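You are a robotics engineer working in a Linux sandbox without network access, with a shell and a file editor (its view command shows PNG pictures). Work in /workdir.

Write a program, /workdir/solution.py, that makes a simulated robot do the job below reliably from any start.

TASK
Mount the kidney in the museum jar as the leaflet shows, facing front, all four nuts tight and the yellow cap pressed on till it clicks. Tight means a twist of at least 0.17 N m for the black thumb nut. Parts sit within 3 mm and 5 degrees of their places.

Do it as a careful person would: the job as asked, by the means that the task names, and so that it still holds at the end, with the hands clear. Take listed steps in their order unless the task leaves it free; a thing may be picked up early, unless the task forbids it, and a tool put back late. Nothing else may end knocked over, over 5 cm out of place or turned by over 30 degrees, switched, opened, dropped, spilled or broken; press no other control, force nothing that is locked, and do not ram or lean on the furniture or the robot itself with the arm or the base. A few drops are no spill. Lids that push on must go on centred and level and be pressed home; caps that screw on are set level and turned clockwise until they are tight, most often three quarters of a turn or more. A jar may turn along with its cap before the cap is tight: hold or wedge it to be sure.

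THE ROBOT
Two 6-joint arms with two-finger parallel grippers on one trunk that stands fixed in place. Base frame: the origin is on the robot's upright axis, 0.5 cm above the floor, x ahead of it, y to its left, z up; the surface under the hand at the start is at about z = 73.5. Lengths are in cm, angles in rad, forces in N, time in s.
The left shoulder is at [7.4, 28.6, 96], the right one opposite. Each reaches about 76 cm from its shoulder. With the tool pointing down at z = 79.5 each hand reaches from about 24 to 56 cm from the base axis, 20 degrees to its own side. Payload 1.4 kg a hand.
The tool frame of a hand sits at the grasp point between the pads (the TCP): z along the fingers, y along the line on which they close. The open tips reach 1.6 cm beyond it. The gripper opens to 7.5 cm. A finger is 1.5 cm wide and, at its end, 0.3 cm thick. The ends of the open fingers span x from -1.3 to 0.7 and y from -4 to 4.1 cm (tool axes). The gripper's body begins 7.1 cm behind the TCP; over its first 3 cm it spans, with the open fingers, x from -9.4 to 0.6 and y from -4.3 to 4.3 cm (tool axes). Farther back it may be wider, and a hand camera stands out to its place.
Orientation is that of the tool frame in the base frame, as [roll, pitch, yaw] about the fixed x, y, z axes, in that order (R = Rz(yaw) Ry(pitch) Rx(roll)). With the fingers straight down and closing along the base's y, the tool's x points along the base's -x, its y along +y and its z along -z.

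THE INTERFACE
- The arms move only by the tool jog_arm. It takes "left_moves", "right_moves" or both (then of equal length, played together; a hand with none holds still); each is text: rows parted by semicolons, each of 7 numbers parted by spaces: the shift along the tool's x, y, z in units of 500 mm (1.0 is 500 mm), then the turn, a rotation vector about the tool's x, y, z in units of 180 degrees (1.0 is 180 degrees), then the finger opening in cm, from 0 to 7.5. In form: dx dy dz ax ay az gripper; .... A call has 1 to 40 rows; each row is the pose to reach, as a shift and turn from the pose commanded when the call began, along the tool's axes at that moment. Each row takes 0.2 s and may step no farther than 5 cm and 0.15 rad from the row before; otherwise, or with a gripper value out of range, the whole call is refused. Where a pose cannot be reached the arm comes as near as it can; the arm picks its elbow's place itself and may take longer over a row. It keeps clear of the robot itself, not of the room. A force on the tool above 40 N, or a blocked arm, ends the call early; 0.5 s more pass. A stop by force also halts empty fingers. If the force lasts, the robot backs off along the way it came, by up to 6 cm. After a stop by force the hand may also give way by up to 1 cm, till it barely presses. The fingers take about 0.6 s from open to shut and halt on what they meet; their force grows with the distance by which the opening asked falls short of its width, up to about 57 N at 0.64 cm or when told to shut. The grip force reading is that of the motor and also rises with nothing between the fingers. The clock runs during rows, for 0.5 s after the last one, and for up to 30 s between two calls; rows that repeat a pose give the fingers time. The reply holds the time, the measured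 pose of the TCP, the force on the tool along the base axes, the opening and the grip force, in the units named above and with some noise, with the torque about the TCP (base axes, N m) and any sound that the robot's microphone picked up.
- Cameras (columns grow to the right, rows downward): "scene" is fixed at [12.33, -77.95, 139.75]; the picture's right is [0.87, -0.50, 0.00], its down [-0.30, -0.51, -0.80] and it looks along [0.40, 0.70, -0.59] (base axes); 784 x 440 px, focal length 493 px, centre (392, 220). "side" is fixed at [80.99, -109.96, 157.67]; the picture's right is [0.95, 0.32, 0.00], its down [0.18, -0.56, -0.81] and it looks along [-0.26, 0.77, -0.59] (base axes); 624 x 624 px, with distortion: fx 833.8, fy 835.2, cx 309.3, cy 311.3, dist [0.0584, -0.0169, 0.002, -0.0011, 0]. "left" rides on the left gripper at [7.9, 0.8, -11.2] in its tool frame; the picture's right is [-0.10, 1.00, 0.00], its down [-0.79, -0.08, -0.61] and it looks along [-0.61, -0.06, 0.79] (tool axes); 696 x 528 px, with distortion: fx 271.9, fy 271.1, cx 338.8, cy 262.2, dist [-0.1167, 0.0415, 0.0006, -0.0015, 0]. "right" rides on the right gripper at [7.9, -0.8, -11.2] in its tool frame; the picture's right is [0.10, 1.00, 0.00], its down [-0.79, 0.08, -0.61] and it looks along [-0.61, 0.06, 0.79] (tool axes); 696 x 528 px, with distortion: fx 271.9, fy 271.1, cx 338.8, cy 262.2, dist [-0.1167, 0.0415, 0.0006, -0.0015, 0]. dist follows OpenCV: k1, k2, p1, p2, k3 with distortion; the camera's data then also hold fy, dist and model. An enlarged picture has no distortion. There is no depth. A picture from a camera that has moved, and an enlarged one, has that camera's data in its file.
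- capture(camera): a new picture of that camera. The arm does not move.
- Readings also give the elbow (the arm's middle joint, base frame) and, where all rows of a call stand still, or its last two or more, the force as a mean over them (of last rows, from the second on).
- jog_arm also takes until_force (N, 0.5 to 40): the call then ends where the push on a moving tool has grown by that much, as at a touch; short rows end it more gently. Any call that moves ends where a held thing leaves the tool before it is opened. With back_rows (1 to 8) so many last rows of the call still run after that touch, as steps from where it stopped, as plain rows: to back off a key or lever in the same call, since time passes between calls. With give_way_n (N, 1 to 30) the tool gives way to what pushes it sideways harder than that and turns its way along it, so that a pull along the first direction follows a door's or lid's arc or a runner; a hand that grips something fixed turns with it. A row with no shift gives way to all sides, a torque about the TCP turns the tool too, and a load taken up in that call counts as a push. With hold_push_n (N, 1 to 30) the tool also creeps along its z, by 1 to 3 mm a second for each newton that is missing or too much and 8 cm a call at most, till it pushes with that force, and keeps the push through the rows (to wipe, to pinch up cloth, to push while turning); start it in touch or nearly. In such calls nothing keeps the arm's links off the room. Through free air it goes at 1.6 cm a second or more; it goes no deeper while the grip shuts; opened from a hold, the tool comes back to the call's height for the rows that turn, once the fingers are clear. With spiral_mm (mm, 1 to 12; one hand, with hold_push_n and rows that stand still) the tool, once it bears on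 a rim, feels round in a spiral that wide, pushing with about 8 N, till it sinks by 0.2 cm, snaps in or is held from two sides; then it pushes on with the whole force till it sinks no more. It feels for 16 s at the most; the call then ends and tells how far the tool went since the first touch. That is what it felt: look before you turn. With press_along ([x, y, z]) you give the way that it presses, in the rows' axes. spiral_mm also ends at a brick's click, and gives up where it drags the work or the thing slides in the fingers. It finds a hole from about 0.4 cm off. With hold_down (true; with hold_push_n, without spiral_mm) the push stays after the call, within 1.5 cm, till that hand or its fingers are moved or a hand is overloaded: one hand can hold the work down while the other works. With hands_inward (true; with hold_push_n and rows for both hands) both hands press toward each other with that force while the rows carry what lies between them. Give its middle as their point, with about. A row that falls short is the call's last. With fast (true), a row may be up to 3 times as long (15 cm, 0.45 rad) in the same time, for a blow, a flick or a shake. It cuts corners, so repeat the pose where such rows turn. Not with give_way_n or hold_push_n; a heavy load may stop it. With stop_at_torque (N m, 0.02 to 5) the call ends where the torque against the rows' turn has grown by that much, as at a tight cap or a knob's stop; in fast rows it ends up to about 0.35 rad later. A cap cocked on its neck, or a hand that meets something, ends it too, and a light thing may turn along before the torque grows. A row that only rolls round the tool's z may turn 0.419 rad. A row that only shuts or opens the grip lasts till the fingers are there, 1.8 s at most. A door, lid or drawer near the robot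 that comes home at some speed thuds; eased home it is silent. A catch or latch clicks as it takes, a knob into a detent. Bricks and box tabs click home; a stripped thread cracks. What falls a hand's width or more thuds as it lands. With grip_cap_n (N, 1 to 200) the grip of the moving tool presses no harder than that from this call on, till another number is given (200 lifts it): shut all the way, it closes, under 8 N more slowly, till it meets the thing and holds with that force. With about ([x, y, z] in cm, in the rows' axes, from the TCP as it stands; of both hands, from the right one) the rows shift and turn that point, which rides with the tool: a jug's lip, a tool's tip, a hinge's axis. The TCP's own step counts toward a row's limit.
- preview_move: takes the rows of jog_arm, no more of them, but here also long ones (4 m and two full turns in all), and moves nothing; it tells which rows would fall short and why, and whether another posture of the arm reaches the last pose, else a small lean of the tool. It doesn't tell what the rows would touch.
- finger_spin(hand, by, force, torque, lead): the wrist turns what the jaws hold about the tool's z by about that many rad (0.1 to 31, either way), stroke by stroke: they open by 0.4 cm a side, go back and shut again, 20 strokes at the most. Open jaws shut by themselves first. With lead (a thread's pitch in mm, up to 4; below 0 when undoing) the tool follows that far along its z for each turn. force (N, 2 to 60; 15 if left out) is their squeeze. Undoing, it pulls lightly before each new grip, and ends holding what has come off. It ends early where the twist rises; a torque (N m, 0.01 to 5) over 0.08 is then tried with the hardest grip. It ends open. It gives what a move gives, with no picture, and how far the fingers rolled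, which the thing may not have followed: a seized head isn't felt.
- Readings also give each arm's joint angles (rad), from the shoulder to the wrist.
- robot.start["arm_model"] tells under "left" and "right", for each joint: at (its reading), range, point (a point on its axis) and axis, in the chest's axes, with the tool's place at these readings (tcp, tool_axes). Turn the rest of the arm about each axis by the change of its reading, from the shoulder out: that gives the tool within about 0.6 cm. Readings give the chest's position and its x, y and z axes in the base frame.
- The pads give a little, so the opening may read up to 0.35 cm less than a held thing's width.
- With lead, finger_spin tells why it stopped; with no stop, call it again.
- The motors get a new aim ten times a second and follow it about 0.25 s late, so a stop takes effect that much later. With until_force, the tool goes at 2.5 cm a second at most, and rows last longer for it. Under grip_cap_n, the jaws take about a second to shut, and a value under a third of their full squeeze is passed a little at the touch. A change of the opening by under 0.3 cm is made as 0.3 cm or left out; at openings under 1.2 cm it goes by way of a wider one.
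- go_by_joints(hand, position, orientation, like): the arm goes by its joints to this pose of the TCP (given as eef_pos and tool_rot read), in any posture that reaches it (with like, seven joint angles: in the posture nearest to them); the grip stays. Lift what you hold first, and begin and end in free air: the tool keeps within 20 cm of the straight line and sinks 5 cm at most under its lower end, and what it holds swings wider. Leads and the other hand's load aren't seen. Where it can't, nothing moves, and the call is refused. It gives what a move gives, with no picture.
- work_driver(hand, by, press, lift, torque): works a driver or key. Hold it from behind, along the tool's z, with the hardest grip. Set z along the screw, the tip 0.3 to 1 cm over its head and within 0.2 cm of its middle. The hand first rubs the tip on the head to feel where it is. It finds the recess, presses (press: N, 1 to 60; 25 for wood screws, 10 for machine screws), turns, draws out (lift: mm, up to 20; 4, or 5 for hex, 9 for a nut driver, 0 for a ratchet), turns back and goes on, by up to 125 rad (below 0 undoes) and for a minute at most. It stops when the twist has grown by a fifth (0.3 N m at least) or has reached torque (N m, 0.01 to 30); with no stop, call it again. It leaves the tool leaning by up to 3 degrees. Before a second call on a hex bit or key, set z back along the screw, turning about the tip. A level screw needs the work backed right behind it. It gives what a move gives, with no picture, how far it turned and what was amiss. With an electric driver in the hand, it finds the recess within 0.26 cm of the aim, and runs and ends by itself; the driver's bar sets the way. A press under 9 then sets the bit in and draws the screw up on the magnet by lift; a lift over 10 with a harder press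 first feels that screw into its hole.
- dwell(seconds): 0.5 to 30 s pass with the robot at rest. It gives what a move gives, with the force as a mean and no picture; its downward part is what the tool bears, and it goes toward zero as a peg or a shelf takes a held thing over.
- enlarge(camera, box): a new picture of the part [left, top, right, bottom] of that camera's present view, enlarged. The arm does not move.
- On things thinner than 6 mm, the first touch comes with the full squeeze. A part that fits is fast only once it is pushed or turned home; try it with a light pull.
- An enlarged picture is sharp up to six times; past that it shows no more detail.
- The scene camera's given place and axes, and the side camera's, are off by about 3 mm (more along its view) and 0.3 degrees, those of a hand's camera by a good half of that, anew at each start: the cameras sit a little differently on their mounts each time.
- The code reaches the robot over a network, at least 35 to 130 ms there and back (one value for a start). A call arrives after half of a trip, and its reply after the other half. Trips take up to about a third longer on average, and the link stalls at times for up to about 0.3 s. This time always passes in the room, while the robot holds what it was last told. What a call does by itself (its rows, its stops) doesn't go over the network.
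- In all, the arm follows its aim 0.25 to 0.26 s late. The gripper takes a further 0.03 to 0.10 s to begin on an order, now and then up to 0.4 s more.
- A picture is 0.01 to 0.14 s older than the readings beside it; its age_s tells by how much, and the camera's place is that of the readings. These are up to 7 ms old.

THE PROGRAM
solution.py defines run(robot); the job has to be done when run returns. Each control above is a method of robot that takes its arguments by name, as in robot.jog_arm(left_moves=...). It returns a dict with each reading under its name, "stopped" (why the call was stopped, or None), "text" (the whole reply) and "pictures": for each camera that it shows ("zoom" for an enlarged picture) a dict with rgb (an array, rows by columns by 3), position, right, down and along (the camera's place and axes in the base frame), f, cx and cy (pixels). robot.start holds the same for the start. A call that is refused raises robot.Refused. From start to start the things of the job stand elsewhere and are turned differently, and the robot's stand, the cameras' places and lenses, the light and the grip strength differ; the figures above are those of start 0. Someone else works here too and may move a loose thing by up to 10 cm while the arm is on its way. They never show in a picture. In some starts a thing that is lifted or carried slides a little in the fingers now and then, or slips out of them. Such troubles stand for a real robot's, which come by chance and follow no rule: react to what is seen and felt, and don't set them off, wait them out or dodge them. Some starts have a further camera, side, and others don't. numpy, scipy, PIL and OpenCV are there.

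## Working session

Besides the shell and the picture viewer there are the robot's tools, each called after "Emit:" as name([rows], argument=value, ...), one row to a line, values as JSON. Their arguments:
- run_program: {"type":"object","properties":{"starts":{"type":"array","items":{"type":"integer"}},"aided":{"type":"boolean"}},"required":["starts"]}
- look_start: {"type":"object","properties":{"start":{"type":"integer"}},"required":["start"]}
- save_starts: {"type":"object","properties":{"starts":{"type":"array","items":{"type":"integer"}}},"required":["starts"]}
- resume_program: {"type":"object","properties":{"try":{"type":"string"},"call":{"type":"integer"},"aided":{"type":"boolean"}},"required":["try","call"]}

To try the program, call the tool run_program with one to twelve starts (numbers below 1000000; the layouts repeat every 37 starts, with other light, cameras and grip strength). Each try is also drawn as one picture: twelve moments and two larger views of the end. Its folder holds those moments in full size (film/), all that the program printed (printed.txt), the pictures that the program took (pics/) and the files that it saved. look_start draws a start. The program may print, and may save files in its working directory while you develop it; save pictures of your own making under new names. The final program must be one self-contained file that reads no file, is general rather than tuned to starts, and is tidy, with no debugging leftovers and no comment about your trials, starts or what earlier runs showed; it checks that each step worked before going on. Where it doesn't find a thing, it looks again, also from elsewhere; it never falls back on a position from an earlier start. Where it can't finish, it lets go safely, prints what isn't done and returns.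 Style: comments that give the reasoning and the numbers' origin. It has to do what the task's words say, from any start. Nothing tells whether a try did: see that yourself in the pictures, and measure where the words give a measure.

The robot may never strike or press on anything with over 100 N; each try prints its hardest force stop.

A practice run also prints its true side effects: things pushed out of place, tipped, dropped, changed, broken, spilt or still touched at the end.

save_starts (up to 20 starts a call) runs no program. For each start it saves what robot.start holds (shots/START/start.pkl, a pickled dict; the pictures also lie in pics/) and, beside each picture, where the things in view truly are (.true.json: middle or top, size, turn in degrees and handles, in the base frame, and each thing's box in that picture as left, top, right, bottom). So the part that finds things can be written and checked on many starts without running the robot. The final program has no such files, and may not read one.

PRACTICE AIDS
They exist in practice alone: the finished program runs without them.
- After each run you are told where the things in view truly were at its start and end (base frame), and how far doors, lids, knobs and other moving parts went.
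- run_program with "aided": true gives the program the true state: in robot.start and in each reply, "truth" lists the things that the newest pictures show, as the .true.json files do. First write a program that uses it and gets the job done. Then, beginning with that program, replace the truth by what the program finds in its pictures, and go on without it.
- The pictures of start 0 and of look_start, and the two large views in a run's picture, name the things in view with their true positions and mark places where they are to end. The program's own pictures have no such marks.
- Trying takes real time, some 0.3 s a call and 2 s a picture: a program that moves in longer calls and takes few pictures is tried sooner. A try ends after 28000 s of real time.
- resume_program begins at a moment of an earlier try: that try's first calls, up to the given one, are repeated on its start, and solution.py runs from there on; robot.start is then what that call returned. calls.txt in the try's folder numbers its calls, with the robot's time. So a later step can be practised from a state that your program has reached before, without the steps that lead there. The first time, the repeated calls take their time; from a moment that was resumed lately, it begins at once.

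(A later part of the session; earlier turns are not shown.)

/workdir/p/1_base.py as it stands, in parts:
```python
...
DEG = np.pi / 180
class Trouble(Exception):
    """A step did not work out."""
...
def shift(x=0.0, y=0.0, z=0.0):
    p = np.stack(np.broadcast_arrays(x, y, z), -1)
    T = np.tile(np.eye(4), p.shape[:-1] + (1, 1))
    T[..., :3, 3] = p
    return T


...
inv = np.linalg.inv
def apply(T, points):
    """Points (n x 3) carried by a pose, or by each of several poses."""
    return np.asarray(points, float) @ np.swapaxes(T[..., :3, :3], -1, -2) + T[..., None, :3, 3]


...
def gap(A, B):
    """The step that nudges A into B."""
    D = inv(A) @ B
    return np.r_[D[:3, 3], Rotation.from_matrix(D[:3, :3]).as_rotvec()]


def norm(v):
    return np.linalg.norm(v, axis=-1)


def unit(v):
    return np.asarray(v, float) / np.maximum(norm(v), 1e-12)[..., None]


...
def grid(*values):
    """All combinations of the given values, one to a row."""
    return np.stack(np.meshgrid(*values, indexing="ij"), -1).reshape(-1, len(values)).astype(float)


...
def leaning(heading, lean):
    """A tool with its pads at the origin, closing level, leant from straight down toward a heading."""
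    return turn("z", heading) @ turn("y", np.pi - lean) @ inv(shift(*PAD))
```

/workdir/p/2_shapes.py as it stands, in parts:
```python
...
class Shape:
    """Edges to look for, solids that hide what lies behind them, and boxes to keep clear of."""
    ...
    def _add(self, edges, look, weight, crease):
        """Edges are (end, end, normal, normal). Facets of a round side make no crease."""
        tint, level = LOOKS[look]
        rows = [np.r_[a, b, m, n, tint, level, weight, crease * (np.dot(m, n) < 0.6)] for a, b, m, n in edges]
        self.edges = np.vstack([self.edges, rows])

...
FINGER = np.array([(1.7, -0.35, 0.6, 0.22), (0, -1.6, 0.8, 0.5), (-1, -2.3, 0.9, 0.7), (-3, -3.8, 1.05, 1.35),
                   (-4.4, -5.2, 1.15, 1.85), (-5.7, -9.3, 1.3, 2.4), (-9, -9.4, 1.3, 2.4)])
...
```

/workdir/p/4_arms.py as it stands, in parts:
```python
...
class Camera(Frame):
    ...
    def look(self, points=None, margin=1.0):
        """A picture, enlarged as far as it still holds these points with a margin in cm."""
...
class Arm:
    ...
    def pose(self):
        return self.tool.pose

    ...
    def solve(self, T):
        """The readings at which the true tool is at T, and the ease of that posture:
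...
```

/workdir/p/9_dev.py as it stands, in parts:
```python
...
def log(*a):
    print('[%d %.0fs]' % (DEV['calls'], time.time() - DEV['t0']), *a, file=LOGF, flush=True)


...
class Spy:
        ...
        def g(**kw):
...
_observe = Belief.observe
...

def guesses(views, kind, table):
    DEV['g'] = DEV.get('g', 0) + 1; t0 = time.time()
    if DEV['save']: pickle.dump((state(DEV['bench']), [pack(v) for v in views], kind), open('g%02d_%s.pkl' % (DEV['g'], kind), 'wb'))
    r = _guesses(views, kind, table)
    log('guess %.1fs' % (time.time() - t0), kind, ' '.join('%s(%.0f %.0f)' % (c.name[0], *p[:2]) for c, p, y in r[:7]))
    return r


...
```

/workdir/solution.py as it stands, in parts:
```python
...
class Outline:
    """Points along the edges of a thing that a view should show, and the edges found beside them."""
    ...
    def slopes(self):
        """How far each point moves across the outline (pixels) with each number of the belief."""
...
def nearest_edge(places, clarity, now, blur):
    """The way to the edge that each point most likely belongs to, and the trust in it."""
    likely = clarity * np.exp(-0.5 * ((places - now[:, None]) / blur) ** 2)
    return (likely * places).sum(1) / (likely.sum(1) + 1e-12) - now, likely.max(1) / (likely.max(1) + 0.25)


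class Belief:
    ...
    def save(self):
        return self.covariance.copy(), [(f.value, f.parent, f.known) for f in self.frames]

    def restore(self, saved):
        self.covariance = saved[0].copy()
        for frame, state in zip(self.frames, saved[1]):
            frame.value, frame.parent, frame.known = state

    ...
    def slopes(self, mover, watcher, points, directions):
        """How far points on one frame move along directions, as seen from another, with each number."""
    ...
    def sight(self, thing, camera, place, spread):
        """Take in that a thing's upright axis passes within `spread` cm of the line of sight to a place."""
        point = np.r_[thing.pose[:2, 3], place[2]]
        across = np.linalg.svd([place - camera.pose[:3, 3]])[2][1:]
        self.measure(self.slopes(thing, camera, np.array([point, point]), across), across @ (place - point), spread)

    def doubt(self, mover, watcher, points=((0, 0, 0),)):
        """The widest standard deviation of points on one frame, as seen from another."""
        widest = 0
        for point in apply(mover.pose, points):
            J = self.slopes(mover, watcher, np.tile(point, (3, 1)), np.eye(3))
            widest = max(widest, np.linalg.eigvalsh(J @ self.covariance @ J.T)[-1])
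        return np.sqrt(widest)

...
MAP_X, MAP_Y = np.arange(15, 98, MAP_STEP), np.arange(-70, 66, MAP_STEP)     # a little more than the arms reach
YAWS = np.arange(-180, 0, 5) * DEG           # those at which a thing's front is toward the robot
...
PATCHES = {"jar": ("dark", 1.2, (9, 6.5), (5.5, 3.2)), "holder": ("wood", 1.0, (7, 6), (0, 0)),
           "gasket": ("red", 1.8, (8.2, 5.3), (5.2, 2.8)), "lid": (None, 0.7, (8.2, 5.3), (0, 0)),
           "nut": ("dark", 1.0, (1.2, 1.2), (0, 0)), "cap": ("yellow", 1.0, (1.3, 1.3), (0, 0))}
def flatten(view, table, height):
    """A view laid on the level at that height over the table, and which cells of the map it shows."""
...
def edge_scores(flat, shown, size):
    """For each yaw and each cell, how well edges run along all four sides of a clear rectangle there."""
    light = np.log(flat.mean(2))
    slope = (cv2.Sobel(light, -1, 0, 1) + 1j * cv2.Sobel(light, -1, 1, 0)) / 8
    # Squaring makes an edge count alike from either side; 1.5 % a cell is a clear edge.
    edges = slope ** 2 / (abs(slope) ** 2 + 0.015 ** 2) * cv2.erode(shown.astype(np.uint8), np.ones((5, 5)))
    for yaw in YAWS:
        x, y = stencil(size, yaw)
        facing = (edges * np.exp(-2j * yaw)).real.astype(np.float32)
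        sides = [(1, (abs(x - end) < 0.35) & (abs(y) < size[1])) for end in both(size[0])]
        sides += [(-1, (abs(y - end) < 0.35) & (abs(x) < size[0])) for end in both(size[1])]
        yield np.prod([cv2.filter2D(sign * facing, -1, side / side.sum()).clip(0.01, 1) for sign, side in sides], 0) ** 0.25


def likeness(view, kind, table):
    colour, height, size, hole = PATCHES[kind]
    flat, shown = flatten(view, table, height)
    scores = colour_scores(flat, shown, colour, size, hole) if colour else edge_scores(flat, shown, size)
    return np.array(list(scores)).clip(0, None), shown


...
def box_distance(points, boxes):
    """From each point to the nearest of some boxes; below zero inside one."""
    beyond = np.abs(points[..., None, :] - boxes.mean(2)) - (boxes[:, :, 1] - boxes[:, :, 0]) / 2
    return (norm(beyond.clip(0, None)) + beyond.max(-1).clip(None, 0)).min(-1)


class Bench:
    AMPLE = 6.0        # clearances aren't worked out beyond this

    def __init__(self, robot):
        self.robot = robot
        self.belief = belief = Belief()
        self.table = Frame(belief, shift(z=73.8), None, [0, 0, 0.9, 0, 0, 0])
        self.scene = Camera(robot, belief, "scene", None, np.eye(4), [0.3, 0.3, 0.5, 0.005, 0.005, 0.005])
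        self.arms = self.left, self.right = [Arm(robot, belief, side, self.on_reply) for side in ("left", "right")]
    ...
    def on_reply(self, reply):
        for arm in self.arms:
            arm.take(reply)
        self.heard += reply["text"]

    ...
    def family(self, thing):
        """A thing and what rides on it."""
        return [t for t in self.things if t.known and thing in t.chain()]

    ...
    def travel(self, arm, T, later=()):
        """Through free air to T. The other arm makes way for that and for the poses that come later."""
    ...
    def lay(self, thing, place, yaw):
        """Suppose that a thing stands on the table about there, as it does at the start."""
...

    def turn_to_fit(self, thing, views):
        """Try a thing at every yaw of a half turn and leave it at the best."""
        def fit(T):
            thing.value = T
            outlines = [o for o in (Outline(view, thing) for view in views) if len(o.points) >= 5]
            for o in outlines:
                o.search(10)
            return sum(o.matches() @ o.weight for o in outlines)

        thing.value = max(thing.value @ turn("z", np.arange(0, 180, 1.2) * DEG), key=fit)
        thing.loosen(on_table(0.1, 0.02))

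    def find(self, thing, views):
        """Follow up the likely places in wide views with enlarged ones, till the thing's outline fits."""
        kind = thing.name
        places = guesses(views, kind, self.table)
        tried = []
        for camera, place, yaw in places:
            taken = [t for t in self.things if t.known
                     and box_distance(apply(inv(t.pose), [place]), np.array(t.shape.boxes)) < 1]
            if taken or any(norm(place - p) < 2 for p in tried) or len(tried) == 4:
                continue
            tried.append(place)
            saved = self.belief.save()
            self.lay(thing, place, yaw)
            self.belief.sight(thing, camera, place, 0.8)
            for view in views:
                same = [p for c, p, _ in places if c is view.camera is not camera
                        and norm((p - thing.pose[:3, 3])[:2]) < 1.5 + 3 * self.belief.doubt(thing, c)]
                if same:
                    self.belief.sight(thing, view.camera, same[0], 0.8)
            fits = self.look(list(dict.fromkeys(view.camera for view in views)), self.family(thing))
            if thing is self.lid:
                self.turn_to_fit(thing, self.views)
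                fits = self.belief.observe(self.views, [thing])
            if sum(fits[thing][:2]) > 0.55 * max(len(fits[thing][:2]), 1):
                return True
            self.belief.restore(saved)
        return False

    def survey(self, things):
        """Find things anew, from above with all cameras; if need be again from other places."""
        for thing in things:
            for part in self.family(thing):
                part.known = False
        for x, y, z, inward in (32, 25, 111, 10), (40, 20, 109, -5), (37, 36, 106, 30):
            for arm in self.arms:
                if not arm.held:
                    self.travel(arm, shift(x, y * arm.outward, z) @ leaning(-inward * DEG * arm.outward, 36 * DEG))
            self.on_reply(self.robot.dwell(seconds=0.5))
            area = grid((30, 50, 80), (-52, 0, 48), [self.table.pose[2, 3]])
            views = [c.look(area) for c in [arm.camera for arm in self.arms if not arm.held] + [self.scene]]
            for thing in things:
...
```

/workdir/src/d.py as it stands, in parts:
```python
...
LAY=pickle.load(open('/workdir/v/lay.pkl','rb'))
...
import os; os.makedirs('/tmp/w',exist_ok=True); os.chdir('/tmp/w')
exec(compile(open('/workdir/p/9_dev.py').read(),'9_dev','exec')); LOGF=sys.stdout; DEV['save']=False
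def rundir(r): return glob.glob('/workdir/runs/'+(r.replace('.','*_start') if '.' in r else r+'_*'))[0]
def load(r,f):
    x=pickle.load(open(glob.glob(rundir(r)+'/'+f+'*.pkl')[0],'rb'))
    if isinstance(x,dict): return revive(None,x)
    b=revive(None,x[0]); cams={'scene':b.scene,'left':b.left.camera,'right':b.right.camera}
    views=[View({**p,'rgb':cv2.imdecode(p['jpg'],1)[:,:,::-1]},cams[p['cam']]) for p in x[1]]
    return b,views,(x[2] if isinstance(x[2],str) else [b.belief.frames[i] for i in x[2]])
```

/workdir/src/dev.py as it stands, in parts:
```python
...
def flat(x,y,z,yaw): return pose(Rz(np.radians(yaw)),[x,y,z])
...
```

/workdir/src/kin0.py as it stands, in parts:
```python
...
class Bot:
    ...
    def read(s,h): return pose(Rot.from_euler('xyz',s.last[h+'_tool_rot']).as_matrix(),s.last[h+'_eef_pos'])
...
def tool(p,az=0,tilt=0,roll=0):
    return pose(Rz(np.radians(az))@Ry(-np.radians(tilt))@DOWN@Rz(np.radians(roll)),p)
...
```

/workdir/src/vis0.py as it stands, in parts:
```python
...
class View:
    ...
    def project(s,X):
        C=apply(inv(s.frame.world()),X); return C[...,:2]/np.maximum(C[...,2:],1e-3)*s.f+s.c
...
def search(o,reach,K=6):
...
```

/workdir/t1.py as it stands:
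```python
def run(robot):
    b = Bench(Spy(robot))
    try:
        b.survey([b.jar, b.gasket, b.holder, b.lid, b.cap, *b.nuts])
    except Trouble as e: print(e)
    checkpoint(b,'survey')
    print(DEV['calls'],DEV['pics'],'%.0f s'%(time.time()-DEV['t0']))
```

Emit:
run_program(starts=[0,8,23,5], aided=true)

```text
start 0: the program ran to its end; ended at 50 s after 46 calls; force stops 0; side effects: none; picture: runs/011_start0/film.png
truly, at the start (base frame, cm): blue backing plate middle [73.2, 9.0, 79.9], turned -118.0 degrees; kidney mount middle [67.0, 12.3, 79.9], turned -118.0 degrees; red fibre gasket middle [43.6, 21.0, 75.1], turned -111.0 degrees; clear jar lid middle [54.9, -39.5, 74.9], turned 77.0 degrees; black thumb nut middle [39.3, -16.7, 74.2], turned 158.0 degrees; black thumb nut middle [35.1, -21.5, 74.2], turned 26.0 degrees; black thumb nut middle [45.5, -19.0, 74.2], turned -27.0 degrees; black thumb nut middle [44.5, -24.4, 74.2], turned 146.0 degrees; yellow filler cap middle [35.7, -38.6, 74.3], turned -18.0 degrees; museum jar middle [50.3, -6.7, 81.8], turned -96.0 degrees; gasket rest middle [43.6, 21.0, 74.2], turned -111.0 degrees
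truly, at the end (base frame, cm): blue backing plate middle [73.2, 9.0, 79.9], turned -118.0 degrees; kidney mount middle [67.0, 12.3, 79.9], turned -118.0 degrees; red fibre gasket middle [43.6, 21.0, 75.1], turned -111.0 degrees; clear jar lid middle [54.9, -39.5, 74.9], turned 77.0 degrees; black thumb nut middle [39.3, -16.7, 74.2], turned 158.0 degrees; black thumb nut middle [35.1, -21.5, 74.2], turned 26.0 degrees; black thumb nut middle [45.5, -19.0, 74.2], turned -27.0 degrees; black thumb nut middle [44.5, -24.4, 74.2], turned 146.0 degrees; yellow filler cap middle [35.7, -38.6, 74.3], turned -18.0 degrees; gasket rest middle [43.6, 21.0, 74.2], turned -111.0 degrees; museum jar middle [50.3, -6.7, 81.8], turned -96.0 degrees
46 32 88 s

start 8: the program ran to its end; ended at 150 s after 97 calls; force stops 0; side effects: none; picture: runs/011_start8/film.png
truly, at the start (base frame, cm): blue backing plate middle [78.3, 15.1, 80.2], turned -123.0 degrees; kidney mount middle [72.4, 18.9, 80.2], turned -123.0 degrees; red fibre gasket middle [53.7, 22.7, 75.4], turned -71.0 degrees; clear jar lid middle [66.0, -27.1, 75.3], turned 146.0 degrees; black thumb nut middle [47.2, -15.0, 74.5], turned 40.0 degrees; black thumb nut middle [45.0, -22.9, 74.5], turned -2.0 degrees; black thumb nut middle [50.8, -21.3, 74.5], turned -1.0 degrees; black thumb nut middle [46.1, -27.2, 74.5], turned -1.0 degrees; yellow filler cap middle [51.2, -47.4, 74.6], turned -131.0 degrees; gasket rest middle [53.7, 22.7, 74.5], turned -71.0 degrees
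truly, at the end (base frame, cm): blue backing plate middle [78.3, 15.1, 80.2], turned -123.0 degrees; kidney mount middle [72.4, 18.9, 80.2], turned -123.0 degrees; red fibre gasket middle [53.7, 22.7, 75.4], turned -71.0 degrees; clear jar lid middle [66.0, -27.1, 75.3], turned 146.0 degrees; black thumb nut middle [47.2, -15.0, 74.5], turned 40.0 degrees; black thumb nut middle [45.0, -22.9, 74.5], turned -2.0 degrees; black thumb nut middle [50.8, -21.3, 74.5], turned -1.0 degrees; black thumb nut middle [46.1, -27.2, 74.5], turned -1.0 degrees; yellow filler cap middle [51.2, -47.4, 74.6], turned -131.0 degrees; gasket rest middle [53.7, 22.7, 74.5], turned -71.0 degrees
I can't find the lid
97 68 231 s

start 23: the program ran to its end; ended at 52 s after 40 calls; force stops 0; side effects: none; picture: runs/011_start23/film.png
truly, at the start (base frame, cm): blue backing plate middle [70.4, 12.3, 79.4], turned -79.0 degrees; kidney mount middle [63.4, 10.9, 79.4], turned -79.0 degrees; red fibre gasket middle [41.8, 16.8, 74.6], turned -87.0 degrees; clear jar lid middle [70.5, -9.5, 74.4], turned 175.0 degrees; black thumb nut middle [33.1, -24.6, 73.7], turned -29.0 degrees; black thumb nut middle [39.9, -36.8, 73.7], turned -15.0 degrees; black thumb nut middle [39.4, -18.7, 73.7], turned 3.0 degrees; black thumb nut middle [54.0, -25.0, 73.7], turned -49.0 degrees; yellow filler cap middle [34.5, -45.8, 73.8], turned -17.0 degrees; museum jar middle [53.3, -11.0, 81.4], turned -96.0 degrees; gasket rest middle [41.8, 16.8, 73.7], turned -87.0 degrees
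truly, at the end (base frame, cm): blue backing plate middle [70.4, 12.3, 79.4], turned -79.0 degrees; kidney mount middle [63.4, 10.9, 79.4], turned -79.0 degrees; red fibre gasket middle [41.8, 16.8, 74.6], turned -87.0 degrees; clear jar lid middle [70.5, -9.5, 74.4], turned 175.0 degrees; black thumb nut middle [33.1, -24.6, 73.7], turned -29.0 degrees; black thumb nut middle [39.9, -36.8, 73.7], turned -15.0 degrees; black thumb nut middle [39.4, -18.7, 73.7], turned 3.0 degrees; black thumb nut middle [54.0, -25.0, 73.7], turned -49.0 degrees; yellow filler cap middle [34.5, -45.8, 73.8], turned -17.0 degrees; gasket rest middle [41.8, 16.8, 73.7], turned -87.0 degrees; museum jar middle [53.3, -11.0, 81.4], turned -96.0 degrees
40 27 90 s

start 5: the program ran to its end; ended at 74 s after 68 calls; force stops 0; side effects: none; picture: runs/011_start5/film.png
truly, at the start (base frame, cm): blue backing plate middle [52.6, 28.0, 79.5], turned -52.0 degrees; kidney mount middle [47.0, 23.7, 79.5], turned -52.0 degrees; red fibre gasket middle [34.2, 19.4, 74.7], turned -72.0 degrees; clear jar lid middle [78.5, -15.4, 74.5], turned -133.0 degrees; black thumb nut middle [48.7, -4.5, 73.8], turned 68.0 degrees; black thumb nut middle [52.4, -25.2, 73.8], turned 125.0 degrees; black thumb nut middle [65.1, -8.8, 73.8], turned -33.0 degrees; black thumb nut middle [50.7, -19.2, 73.8], turned 12.0 degrees; yellow filler cap middle [57.9, -23.8, 73.9], turned -110.0 degrees; gasket rest middle [34.2, 19.4, 73.8], turned -72.0 degrees; plate holder middle [49.7, 25.8, 74.8], turned -52.0 degrees; museum jar middle [57.1, 3.3, 81.5], turned -60.0 degrees
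truly, at the end (base frame, cm): blue backing plate middle [52.6, 28.0, 79.5], turned -52.0 degrees; kidney mount middle [47.0, 23.7, 79.5], turned -52.0 degrees; red fibre gasket middle [34.2, 19.4, 74.7], turned -72.0 degrees; clear jar lid middle [78.5, -15.4, 74.5], turned -133.0 degrees; black thumb nut middle [48.7, -4.5, 73.8], turned 68.0 degrees; black thumb nut middle [52.4, -25.2, 73.8], turned 125.0 degrees; black thumb nut middle [65.1, -8.8, 73.8], turned -33.0 degrees; black thumb nut middle [50.7, -19.2, 73.8], turned 12.0 degrees; yellow filler cap middle [57.9, -23.8, 73.9], turned -110.0 degrees; gasket rest middle [34.2, 19.4, 73.8], turned -72.0 degrees; plate holder middle [49.7, 25.8, 74.8], turned -52.0 degrees; museum jar middle [57.1, 3.3, 81.5], turned -60.0 degrees
68 47 112 s
```

```bash
cd /workdir; for s in 0 8 23 5; do echo == $s; cut -c1-130 runs/011_start$s/log.txt | head -12; done; grep -A12 "guess.*nut" runs/011_start5/log.txt | cut -c1-130 | tail -22
```

```text
== 0
[6 8s] guess 1.7s jar l(48 -3) s(29 66) s(25 66) r(50 -7) l(48 -12) s(49 -9) r(47 -11)
[10 12s] o001 1.4s l:0.77 r:0.80 s:0.73 jar (50.04 -6.85 0.00 | -0.0 0.0 -95.7) d0.44
[10 15s] guess 2.9s gasket s(43 20) r(43 20) l(43 21) s(47 22) r(47 22) s(41 16) r(41 16)
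[14 19s] o002 0.7s l:0.97 r:0.98 s:0.98 gasket (43.28 20.73 1.40 | -0.0 0.0 -111.1) d0.23
[14 22s] guess 2.6s holder l(69 11) s(69 9) r(70 10) l(68 7) l(82 -17) r(80 -16) s(81 -16)
[18 27s] o003 1.9s l:0.88/0.91/0.69 r:0.77/0.93/0.70 s:0.84/0.87/0.76 holder (69.74 10.51 -0.00 | 0.0 -0.0 -117.4) d0.24; blue p (
[18 34s] guess 6.4s lid s(55 -40) r(76 -43) r(80 -44) r(55 -40) l(78 -50) r(80 -42) s(74 -43)
[22 40s] o004 0.5s l:0.86 r:0.95 s:0.87 lid (54.80 -39.73 0.00 | 0.0 0.0 -102.8) d0.15
[22 50s] o005 0.4s l:0.86 r:0.95 s:0.88 lid (54.79 -39.73 0.00 | 0.0 0.0 -102.8) d0.01
[22 52s] guess 1.7s cap s(35 -40) r(86 -15) s(87 -15) s(83 -12) l(86 -21) s(76 -40) r(77 -43)
[24 56s] o006 0.2s s:0.98 cap (35.56 -38.90 0.00 | -0.0 0.0 180.0) d0.95
[24 59s] guess 2.8s nut r(44 -25) r(39 -17) r(45 -19) l(45 -18) s(44 -26) l(44 -23) l(39 -15)
== 8
[6 7s] guess 1.5s jar r(56 -4) s(58 -2) l(33 -16) s(21 21) s(15 21) l(62 -4) r(52 22)
[10 11s] o001 1.1s l:0.82 r:0.82 s:0.81 jar (58.62 -3.61 -0.00 | -0.0 -0.0 -88.0) d1.48
[10 14s] guess 2.3s gasket s(53 23) l(53 23) r(53 22) s(52 20) r(55 25) l(56 21) s(50 24)
[14 17s] o002 0.5s l:0.97 r:0.96 s:0.97 gasket (53.51 22.68 1.40 | -0.0 0.0 -71.5) d0.27
[14 20s] guess 2.3s holder l(74 18) s(75 17) l(98 -31) r(98 -28) r(74 17) s(92 -31) s(92 -31)
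[18 24s] o003 0.8s l:0.91/0.91/0.75 r:0.73/0.85/0.75 s:0.87/0.94/0.78 holder (75.10 17.10 -0.00 | 0.0 0.0 -122.6) d0.82; blue p (-
[18 31s] guess 6.9s lid r(98 -27) r(69 -70) r(74 -70) l(74 -70) r(98 -30) r(93 -27) l(70 -61)
[22 36s] o004 0.7s l:0.47 r:0.09 s:-0.15 lid (97.00 -28.56 0.00 | 0.0 0.0 179.1) d2.72
[22 44s] o005 2.0s l:0.49 r:0.24 s:-0.10 lid (98.14 -28.21 -0.00 | -0.0 -0.0 -0.8) d1.19
[26 51s] o006 2.3s l:-0.05 r:-0.15 s:0.01 lid (72.26 -70.27 0.00 | 0.0 0.0 -90.0) d0.00
[26 61s] o007 3.1s l:0.05 r:0.03 s:-0.05 lid (72.26 -70.27 0.00 | 0.0 0.0 -9.6) d0.00
[30 69s] o008 1.6s l:0.02 r:0.00 s:0.04 lid (74.08 -70.05 0.00 | 0.0 0.0 -90.0) d0.00
== 23
[6 8s] guess 1.8s jar r(47 -13) l(52 -9) r(47 -18) s(20 -31) s(18 14) s(52 -14) s(29 -33)
[10 12s] o001 1.6s l:0.79 r:0.80 s:0.68 jar (53.06 -11.11 0.00 | 0.0 0.0 -96.4) d1.91
[10 15s] guess 2.3s gasket r(41 16) l(42 17) s(41 16) l(39 14) s(42 11) s(44 14) l(42 12)
[14 19s] o002 0.6s l:0.96 r:0.95 s:0.94 gasket (41.59 16.63 1.40 | -0.0 0.0 -87.3) d0.20
[14 21s] guess 2.7s holder l(65 11) r(65 11) s(67 9) l(65 17) r(88 -16) l(88 -18) r(85 -16)
[18 26s] o003 1.5s l:0.89/0.94/0.68 r:0.85/0.87/0.68 s:0.87/0.95/0.71 holder (66.73 11.40 -0.00 | 0.0 -0.0 -78.7) d0.97; blue p (-
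[18 33s] guess 6.6s lid r(88 -45) s(71 -10) l(71 -10) r(70 -10) l(73 -10) s(87 -43) s(73 -10)
[22 39s] o004 1.1s l:-0.02 r:0.05 s:-0.04 lid (86.36 -44.68 0.00 | 0.0 0.0 -10.0) d0.00
[22 49s] o005 1.2s l:0.22 r:0.44 s:-0.10 lid (85.96 -45.32 0.00 | -0.0 -0.0 87.8) d0.76
[26 57s] o006 1.0s l:0.87 r:0.74 s:0.83 lid (70.40 -9.70 -0.00 | 0.0 -0.0 -5.1) d0.14
[26 65s] o007 0.3s l:0.86 r:0.74 s:0.84 lid (70.38 -9.70 -0.00 | 0.0 -0.0 -5.1) d0.02
[26 66s] guess 1.3s cap s(34 -47) r(91 -15) s(91 -16) l(91 -21) s(87 -12) r(88 -45) r(98 -21)
== 5
[6 8s] guess 1.9s jar s(17 -13) s(28 -23) r(61 2) s(45 -36) r(54 -52) s(45 -41) l(55 4)
[9 12s] o001 2.0s l:0.01 s:-0.03 jar (18.99 -13.29 0.00 | 0.0 0.0 -45.0) d0.00
[12 16s] o002 1.2s l:-0.03 s:0.06 jar (28.43 -21.93 0.00 | 0.0 0.0 -45.0) d0.00
[16 22s] o003 2.2s l:-0.05 r:-0.02 s:-0.05 jar (59.85 0.71 0.00 | 0.0 0.0 -150.0) d0.00
[20 30s] o004 4.5s l:0.00 r:-0.01 s:-0.02 jar (45.15 -35.72 0.00 | 0.0 0.0 -60.0) d0.00
[20 32s] guess 2.0s gasket s(34 19) r(37 21) r(36 18) l(34 20) l(32 17) r(38 17) r(34 23)
[24 36s] o005 0.5s l:0.98 r:0.97 s:0.97 gasket (33.64 19.22 1.40 | 0.0 0.0 -72.0) d0.33
[24 37s] guess 1.2s holder l(49 25) r(48 25) s(49 26) s(47 28) l(98 -3) s(98 -4) s(98 -4)
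[28 42s] o006 1.6s l:0.90/0.96/0.80 r:0.92/0.68/0.74 s:0.74/0.88/0.68 holder (49.13 25.70 -0.00 | 0.0 -0.0 -52.1) d0.28; blue p (-
[28 46s] guess 3.9s lid r(57 2) s(78 -15) r(78 -15) s(57 -0) r(62 8) r(69 13) s(59 1)
[32 52s] o007 1.7s l:-0.02 r:-0.00 s:0.12 lid (58.23 2.91 0.00 | 0.0 0.0 -60.0) d0.00
[32 60s] o008 1.4s l:-0.02 r:-0.00 s:0.12 lid (58.23 2.91 0.00 | 0.0 0.0 -60.0) d0.00
[40 83s] guess 1.4s nut r(48 -5) l(49 -18) s(51 -20) l(51 -24) r(50 -19) s(52 -26) l(47 -3)
[44 87s] o012 0.6s l:0.88 r:0.86 s:0.92 nut (48.25 -4.48 -0.00 | -0.0 -0.0 180.0) d0.23
[44 88s] guess 1.2s nut s(51 -20) l(49 -18) l(51 -24) r(50 -19) s(52 -26) r(64 -9) r(51 -25)
[48 91s] o013 0.2s l:0.85 r:0.85 s:0.89 nut (50.29 -19.16 -0.00 | -0.0 -0.0 180.0) d0.21
[48 93s] guess 1.2s nut l(51 -24) s(52 -26) r(64 -9) r(51 -25) s(65 -10) l(64 -8) l(89 5)
[52 96s] o014 0.2s l:0.84 r:0.86 s:0.89 nut (52.02 -25.14 0.00 | -0.0 -0.0 180.0) d0.21
[52 97s] guess 1.2s nut r(64 -9) s(65 -10) l(64 -8) l(89 5) s(88 4) r(89 4) r(55 -7)
[56 100s] o015 0.2s l:0.82 r:0.92 s:0.91 nut (64.58 -8.70 0.00 | -0.0 -0.0 180.0) d0.26
[62 106s] guess 1.7s jar s(17 -13) r(56 3) s(28 -22) s(45 -36) l(97 -51) r(96 -51) r(57 1)
[64 109s] o016 0.5s s:-0.04 jar (17.00 -13.33 0.00 | 0.0 0.0 -45.0) d0.00
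[68 112s] o017 0.7s l:0.81 r:0.83 s:0.71 jar (56.35 3.32 -0.00 | 0.0 0.0 -59.2) d0.21
[68 112s] CHECKPOINT survey
```

```bash
cd /workdir; cat > /tmp/a.py <<'E'
exec(open('/workdir/src/d.py').read())
ims=[]
for r,f in(('011.8','g04'),('011.5','g01')):
    b,views,kind=load(r,f)
    for v in views:
        t=time.time(); flat,shown=flatten(v,b.table,PATCHES[kind][1]); t1=time.time()
        sc,_=likeness(v,kind,b.table); print(v.f,t1-t,time.time()-t1)
        im=(flat*120).clip(0,255)*np.where(shown,1,.5)[...,None]
        im=np.vstack([im[::-1,::-1],np.repeat((sc.max(0)*400).clip(0,255)[::-1,::-1,None],3,2)])
        ims.append(im.astype(np.uint8))
cv2.imwrite('/workdir/v/a.jpg',np.vstack([np.hstack(ims[:3]),np.hstack(ims[3:])])[:,:,::-1])
E
python3 /tmp/a.py
```

```text
247.7 0.2981548309326172 0.9154276847839355
247.7 0.2777738571166992 0.8587145805358887
659.8 0.27924466133117676 0.8464968204498291
247.7 0.13067054748535156 0.31874585151672363
247.7 0.12976408004760742 0.30785202980041504
654.2 0.13350343704223633 0.30930280685424805
```

View /workdir/v/a.jpg

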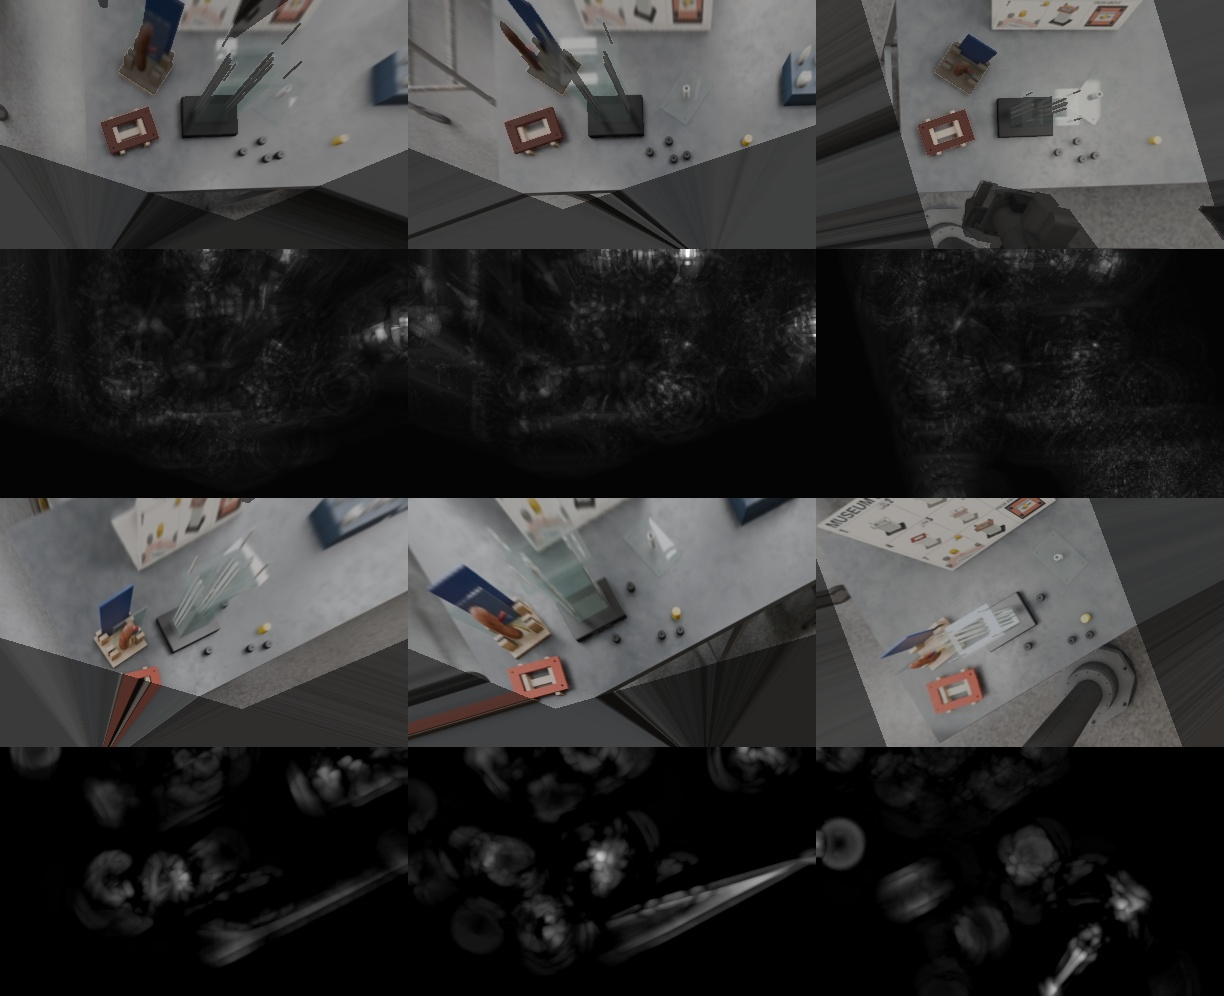

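```bash
cd /workdir; python3 - <<'E'
s=open('/workdir/p/3_vision.py').read()
a=s.index('def guesses(')
s=s[:a]+'''def guesses(views, kind, table, centre):
    """Likely places of that kind of thing, best first, each as (camera, place, yaw). A thing on the table
    shows alike in every view, unlike its picture on the leaflet; and the kit lies round a centre."""
    maps = [likeness(view, kind, table) for view in views]
    accord = sum(np.array([cv2.dilate(s, np.ones((4, 4))) for s in scores]) * shown for scores, shown in maps)
    accord /= sum(shown for _, shown in maps) + 0.5
    accord *= np.exp(-(norm(grid(MAP_X, MAP_Y) - centre) / 50) ** 4).reshape(accord.shape[1:])
    found = []
    for view, (scores, _) in zip(views, maps):
        merit = accord * np.sqrt(scores)
        best = merit.max(0)
        for i, j in np.argwhere((best == cv2.dilate(best, np.ones((9, 9)))) & (best > 0.01)):
            place = np.array([MAP_X[i], MAP_Y[j], table.pose[2, 3] + PATCHES[kind][1]])
            found.append((best[i, j], view.camera, place, YAWS[merit[:, i, j].argmax()]))
    return [f[1:] for f in sorted(found, key=lambda f: -f[0])]


'''
s=s.replace('''    light = np.log(flat.mean(2))
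''','''    light = cv2.GaussianBlur(np.log(flat[..., 0]), (0, 0), 0.8)      # greenish glass shows best in red
''').replace("1.5 % a cell","1 % a cell").replace("0.015 ** 2) * cv2.erode","0.01 ** 2) * cv2.erode")
open('/workdir/p/3_vision.py','w').write(s)
s=open('/workdir/p/5_bench.py').read()
a=s.index('    def turn_to_fit'); 
s=s[:a]+'''    def find(self, thing, views):
        """Follow up the likely places in wide views with enlarged ones, till the thing's outline fits."""
        places = guesses(views, thing.name, self.table, self.jar.pose[:2, 3] if self.jar.known else (55, 8))
        tried = []
        for camera, place, yaw in places:
            taken = [t for t in self.things if t.known
                     and box_distance(apply(inv(t.pose), [place]), np.array(t.shape.boxes)) < 0.8 * thing.shape.boxes[0][1, 1]]
            if taken or any(norm(place - p) < 2 and abs(yaw - y) < 0.3 for p, y in tried) or len(tried) == 5:
                continue
            tried.append((place, yaw))
            saved = self.belief.save()
            self.lay(thing, place, yaw)
            self.belief.sight(thing, camera, place, 0.8)
            for view in views:
                same = [p for c, p, _ in places if c is view.camera is not camera
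                        and norm((p - thing.pose[:3, 3])[:2]) < 3 * self.belief.doubt(thing, c)]
                if same:
                    self.belief.sight(thing, view.camera, same[0], 0.8)
            if found(self.look([view.camera for view in views], self.family(thing))[thing]):
                return True
            self.belief.restore(saved)
        return False

    def survey(self, things):
        """Find things anew, from above with all cameras; if need be again from other places."""
        for thing in things:
            for part in self.family(thing):
                part.known = False
        for x, y, z, inward, lean in (31, 25, 110, 10, 27), (44, 24, 101, -5, 35), (40, 38, 103, 30, 35):
            for arm in self.arms:
                if not arm.held:
                    self.travel(arm, shift(x, y * arm.outward, z) @ leaning(-inward * DEG * arm.outward, lean * DEG))
            self.on_reply(self.robot.dwell(seconds=0.5))
            area = grid((30, 50, 80), (-52, 0, 48), [self.table.pose[2, 3]])
            views = [c.look(area) for c in [arm.camera for arm in self.arms if not arm.held] + [self.scene]]
            for thing in things:
                if not thing.known:
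                    self.find(thing, views)
            if all(thing.known for thing in things):
                return
        raise Trouble("I can't find the " + " or the ".join(t.name for t in things if not t.known))


'''
s=s.replace('''class Bench:''','''def found(fits):
    """Whether the fits of a thing in several views, best first, show that it is where it is believed to be."""
    return len(fits) > 0 and (fits[0] > 0.7 or np.mean(fits[:2]) > 0.55)


class Bench:''')
open('/workdir/p/5_bench.py','w').write(s)
s=open('/workdir/p/9_dev.py').read()
s=s.replace("guesses(views, kind, table)","guesses(views, kind, table, centre)")
open('/workdir/p/9_dev.py','w').write(s)
E
cat > /tmp/a.py <<'E'
exec(open('/workdir/src/d.py').read())
for r in('011.8','011.5','011.0','011.23'):
    b,views,kind=load(r,'g04'); print(LAY[int(r[4:])]['lid'][:2,3])
    guesses(views,kind,b.table,LAY[int(r[4:])]['jar'][:2,3])
E
python3 /tmp/a.py; sed -i 's/b.jar, b.gasket, b.holder/b.gasket, b.holder, b.jar/' t1.py; ./mk t1.py
```

```text
[ 66.  -27.1]
[18 3s] guess 2.8s lid r(97 -27) s(66 -27) r(66 -27) l(66 -27) l(98 -2) r(98 -1) r(97 -15)
[ 78.5 -15.4]
[28 5s] guess 2.4s lid r(56 3) s(57 1) r(69 13) r(62 8) r(78 -15) s(78 -15) r(46 -10)
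[ 54.9 -39.5]
[18 8s] guess 2.8s lid s(55 -40) r(55 -40) r(51 -24) s(51 -24) r(59 -38) l(55 -40) l(50 -24)
[70.5 -9.5]
[18 11s] guess 2.8s lid s(71 -10) l(71 -10) r(70 -10) s(73 -10) r(73 -10) s(25 7) l(74 -7)
```

```bash
cd /workdir; cat > /tmp/a.py <<'E'
exec(open('/workdir/src/d.py').read())
def und(p,f=700,c=(500,330),size=(1000,520)):
    K=np.array([[p['f'],0,p['cx']-.5],[0,p['fy'],p['cy']-.5],[0,0,1]]); N=np.array([[f,0,c[0]-.5],[0,f,c[1]-.5],[0,0,1]])
    m=cv2.initUndistortRectifyMap(K,np.array(p['dist']),None,N,size,cv2.CV_32F); return dict(rgb=cv2.remap(p['rgb'],*m,cv2.INTER_CUBIC),f=f,cx=c[0],cy=c[1])
ims=[]
for k,h in((3,'left'),(8,'left'),(12,'right'),(20,'right')):
    st=pickle.load(open('/workdir/shots/%d/start.pkl'%k,'rb')); b=Bench(Spy(None,st)); a=getattr(b,h)
    p=st['pictures'][h]; print(p['f'],p['dist'],p['model'],p['rgb'].shape,a.camera.value[:3,3])
    v=View(und(p),a.camera); im=((v.rgb/255.)**.6*255).astype(np.uint8)
    for sd in(-1,1):
      for xi in(1,2):
        for t in(0,1):
            P=v.project(apply(a.pose,np.c_[FINGER[:5,xi],sd*(a.width/2+t*FINGER[:5,3]),FINGER[:5,0]]))
            for q in P: cv2.circle(im,tuple(q.round().astype(int)),2,(255*t,255*(xi-1),255-255*t),-1)
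    ims.append(im)
cv2.imwrite('/workdir/v/a.jpg',np.vstack([np.hstack(ims[:2]),np.hstack(ims[2:])])[:,:,::-1])
E
python3 /tmp/a.py
```

```text
271.9 [-0.12  0.04  0.   -0.    0.  ] radial (528, 696, 3) [  7.84   0.88 -11.36]
271.9 [-0.12  0.04  0.   -0.    0.  ] radial (528, 696, 3) [  7.81   0.87 -11.35]
271.9 [-0.12  0.04  0.   -0.    0.  ] radial (528, 696, 3) [  7.81  -0.78 -11.34]
271.9 [-0.12  0.04  0.   -0.    0.  ] radial (528, 696, 3) [  7.81  -0.79 -11.28]
```

View /workdir/v/a.jpg

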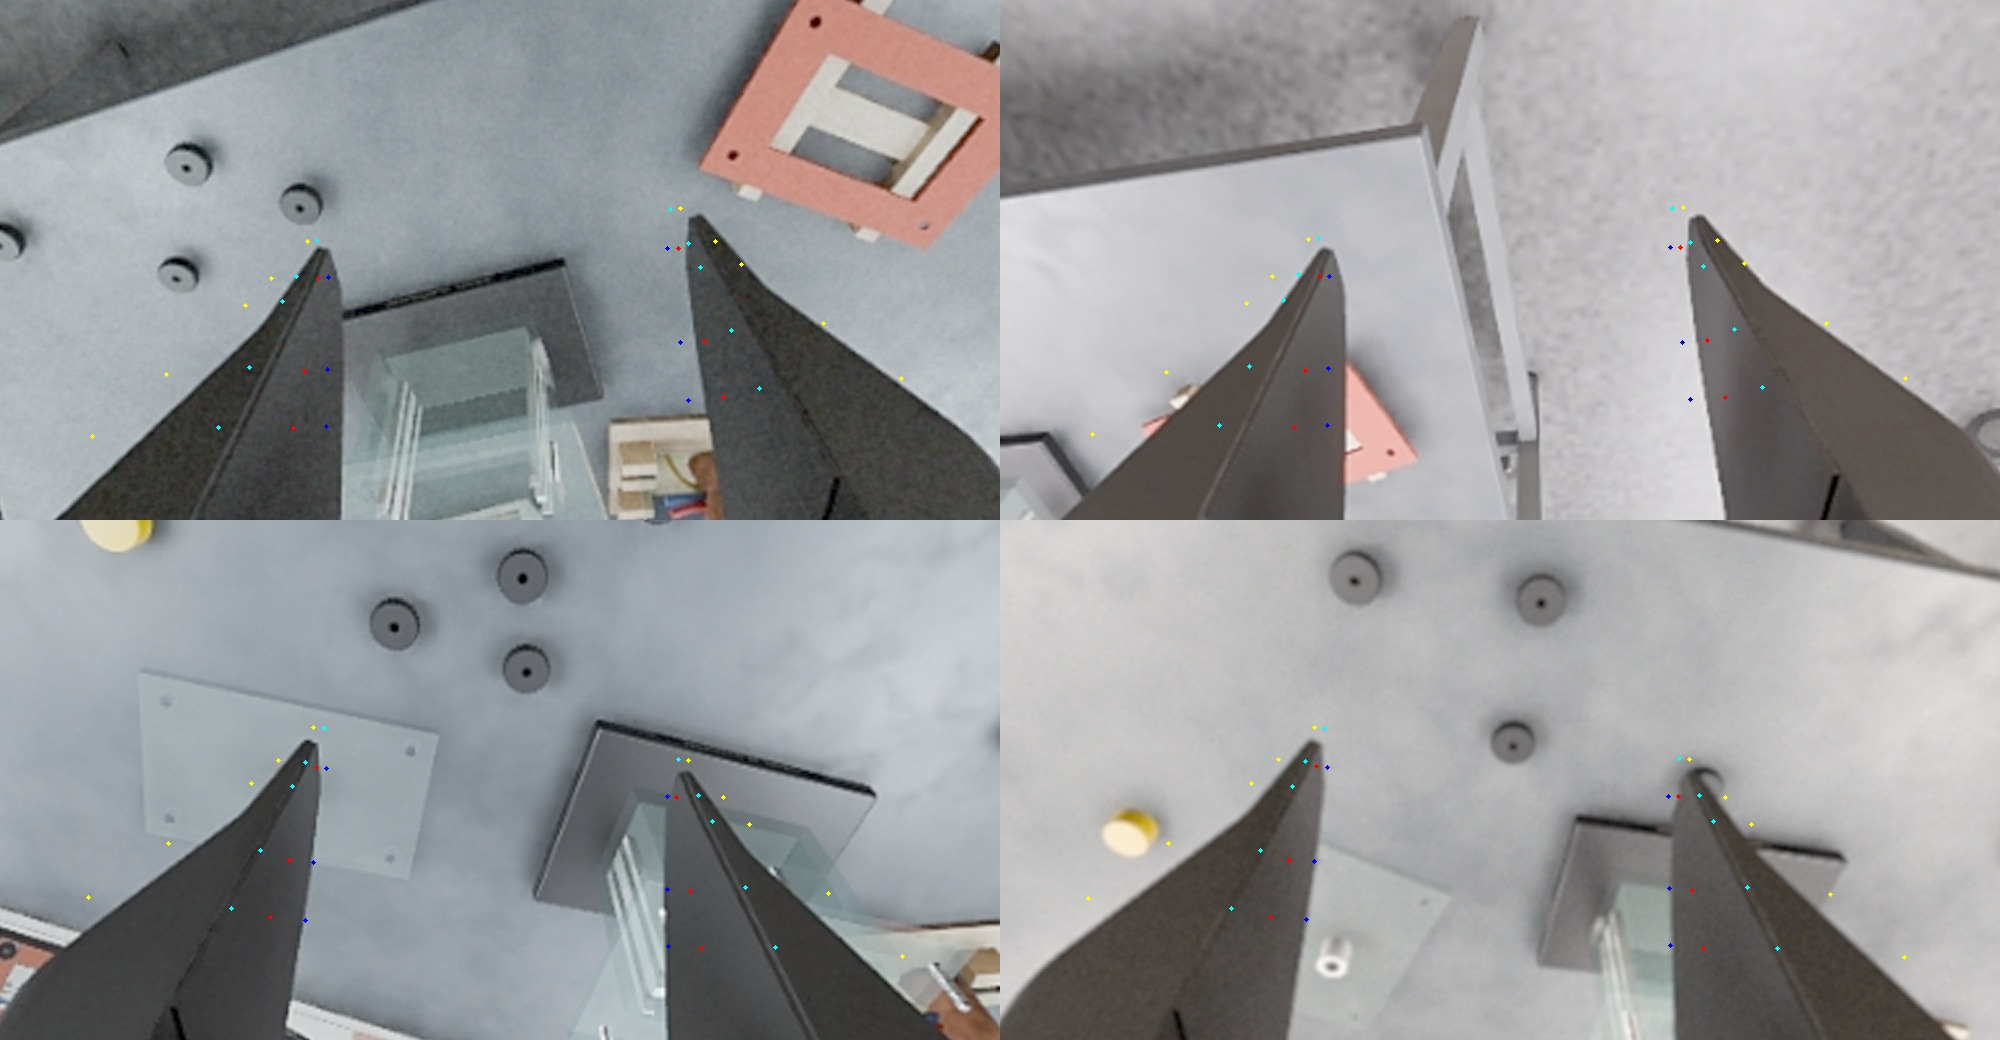

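```bash
cd /workdir; cat > src/fing.py <<'E'
exec(open('/workdir/src/d.py').read())
from scipy.optimize import least_squares
def und(p,f=450,c=(340,230),size=(680,340)):
    K=np.array([[p['f'],0,p['cx']-.5],[0,p['fy'],p['cy']-.5],[0,0,1]]); N=np.array([[f,0,c[0]-.5],[0,f,c[1]-.5],[0,0,1]])
    m=cv2.initUndistortRectifyMap(K,np.array(p['dist']),None,N,size,cv2.CV_32F); return dict(rgb=cv2.remap(p['rgb'],*m,cv2.INTER_CUBIC),f=f,cx=c[0],cy=c[1])
P0=np.array([(-2.3,0,-1),(-1.6,0,0),(-.45,0,1.6),(.55,0,1.6),(.55,.22,1.6),(.8,.45,0),(.9,.55,-1),(1.05,1.3,-3)])
def outline(P,w):
    s=Shape(); eye=np.array([.55,0,-.85]); s.idx=[]
    for side in(-1,1):
        path=(P+[0,w/2,0])*[1,side,1]
        for a,b in zip(path,path[1:]):
            e=unit([7.8,0,-11.3]-a); o=.1*unit(np.cross(b-a,e))*side*SG
            s._add([(a,b,o+e,o-e)],'dark',1,0)
    return s
SG=-1
data=[]
for k in range(37):
    st=pickle.load(open('/workdir/shots/%d/start.pkl'%k,'rb'))
    for h in('left','right'): data.append((k,h,{**st,'pictures':{c:{**p,'rgb':np.zeros(p['rgb'].shape[:2]+(0,))} for c,p in st['pictures'].items()}},und(st['pictures'][h])))
P=P0.copy()
for it in range(4):
    H=np.eye(24)/.1**2; g=H@(P0-P).ravel(); M=[];Q=[]
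    for k,h,st,pic in data:
        b=Bench(Spy(None,st)); a=getattr(b,h); v=View(pic,a.camera)
        for x in b.arms: x.tool.known=x.shoulder.known=False
        a.tool.shape=outline(P,a.width); a.tool.name='f'; C0=a.camera.value
        f=_observe(b.belief,[v],[a.tool])[a.tool][0]; m=gap(C0,a.camera.value); Q.append(f)
        if f<.6: continue
        M.append(np.r_[(a.camera.value-C0)[:3,3],m[3:]*100,h=='left'])
        o=Outline(v,a.tool); o.search(10); way,trust=nearest_edge(o.places,o.clarity,np.zeros(len(o.points)),1.5)
        Jm=o.slopes()[:,a.camera.slots]
        side=np.sign(o.points[:,1]); loc=o.points*np.c_[side*0+1,side,side*0+1]-[0,a.width/2,0]
        d=P[1:]-P[:-1]; t=(((loc[:,None]-P[:-1])*d).sum(2)/(d*d).sum(1)).clip(0,1); seg=norm(P[:-1]+t[...,None]*d-loc[:,None]).argmin(1); t=t[np.arange(len(t)),seg]
        Jp=np.zeros((len(t),8,3))
        for ax in range(3):
            e=np.eye(3)[ax]*1e-3*(side[:,None] if ax==1 else 1); dd=((v.project(apply(a.pose,o.points+e))-o.pixels)*o.normals).sum(1)/1e-3
            Jp[np.arange(len(t)),seg,ax]=dd*(1-t); Jp[np.arange(len(t)),seg+1,ax]=dd*t
        Jp=Jp.reshape(-1,24); W=trust/.5**2*.3; Pm=np.diag(1/np.array([.17,.17,.25,.004,.004,.004])**2)
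        A=(Jm.T*W)@Jm+Pm; B=(Jp.T*W)@Jm; gm=(Jm.T*W)@way-Pm@m
        H+=(Jp.T*W)@Jp-B@np.linalg.solve(A,B.T); g+=(Jp.T*W)@way-B@np.linalg.solve(A,gm)
    for i in(1,4,7): H[i,i]+=1e7; g[i]+=-1e7*P.ravel()[i]
    P=P+np.linalg.solve(H,g).reshape(8,3); M=np.array(M)
    print(it,len(M),np.percentile(Q,[0,10,50,90]),'mean L',M[M[:,6]==1].mean(0)[:6],'R',M[M[:,6]==0].mean(0)[:6],'sd',M.std(0)[:6])
print(P.round(2).tolist())
E
time python3 src/fing.py
```

```text
0 74 [0.68 0.7  0.75 0.79] mean L [ 0.3  -0.12  0.24 -0.36 -0.04  0.15] R [ 0.27  0.01  0.2  -0.35 -0.06 -0.18] sd [0.15 0.11 0.16 0.09 0.12 0.27]
1 74 [0.87 0.91 0.94 0.97] mean L [ 0.1  -0.12  0.05 -0.36 -0.02  0.13] R [ 0.08  0.01  0.02 -0.38 -0.09 -0.14] sd [0.15 0.11 0.16 0.12 0.11 0.22]
2 74 [0.9  0.93 0.96 0.99] mean L [ 0.06 -0.11  0.03  0.02 -0.07  0.08] R [ 0.04  0.    0.   -0.02 -0.03 -0.09] sd [0.15 0.11 0.16 0.09 0.1  0.21]
3 74 [0.9  0.93 0.96 0.99] mean L [ 0.05 -0.12  0.04  0.06 -0.07  0.08] R [ 0.03  0.    0.01  0.02 -0.03 -0.09] sd [0.15 0.11 0.16 0.09 0.1  0.21]
[[-2.39, 0.0, -0.94], [-1.74, -0.0, 0.08], [-0.49, -0.0, 1.44], [0.47, 0.02, 1.47], [0.61, 0.23, 1.45], [0.64, 0.46, 0.03], [0.66, 0.69, -1.34], [0.72, 1.31, -3.01]]
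real	0m44.011s
user	1m26.604s
sys	0m0.336s
```

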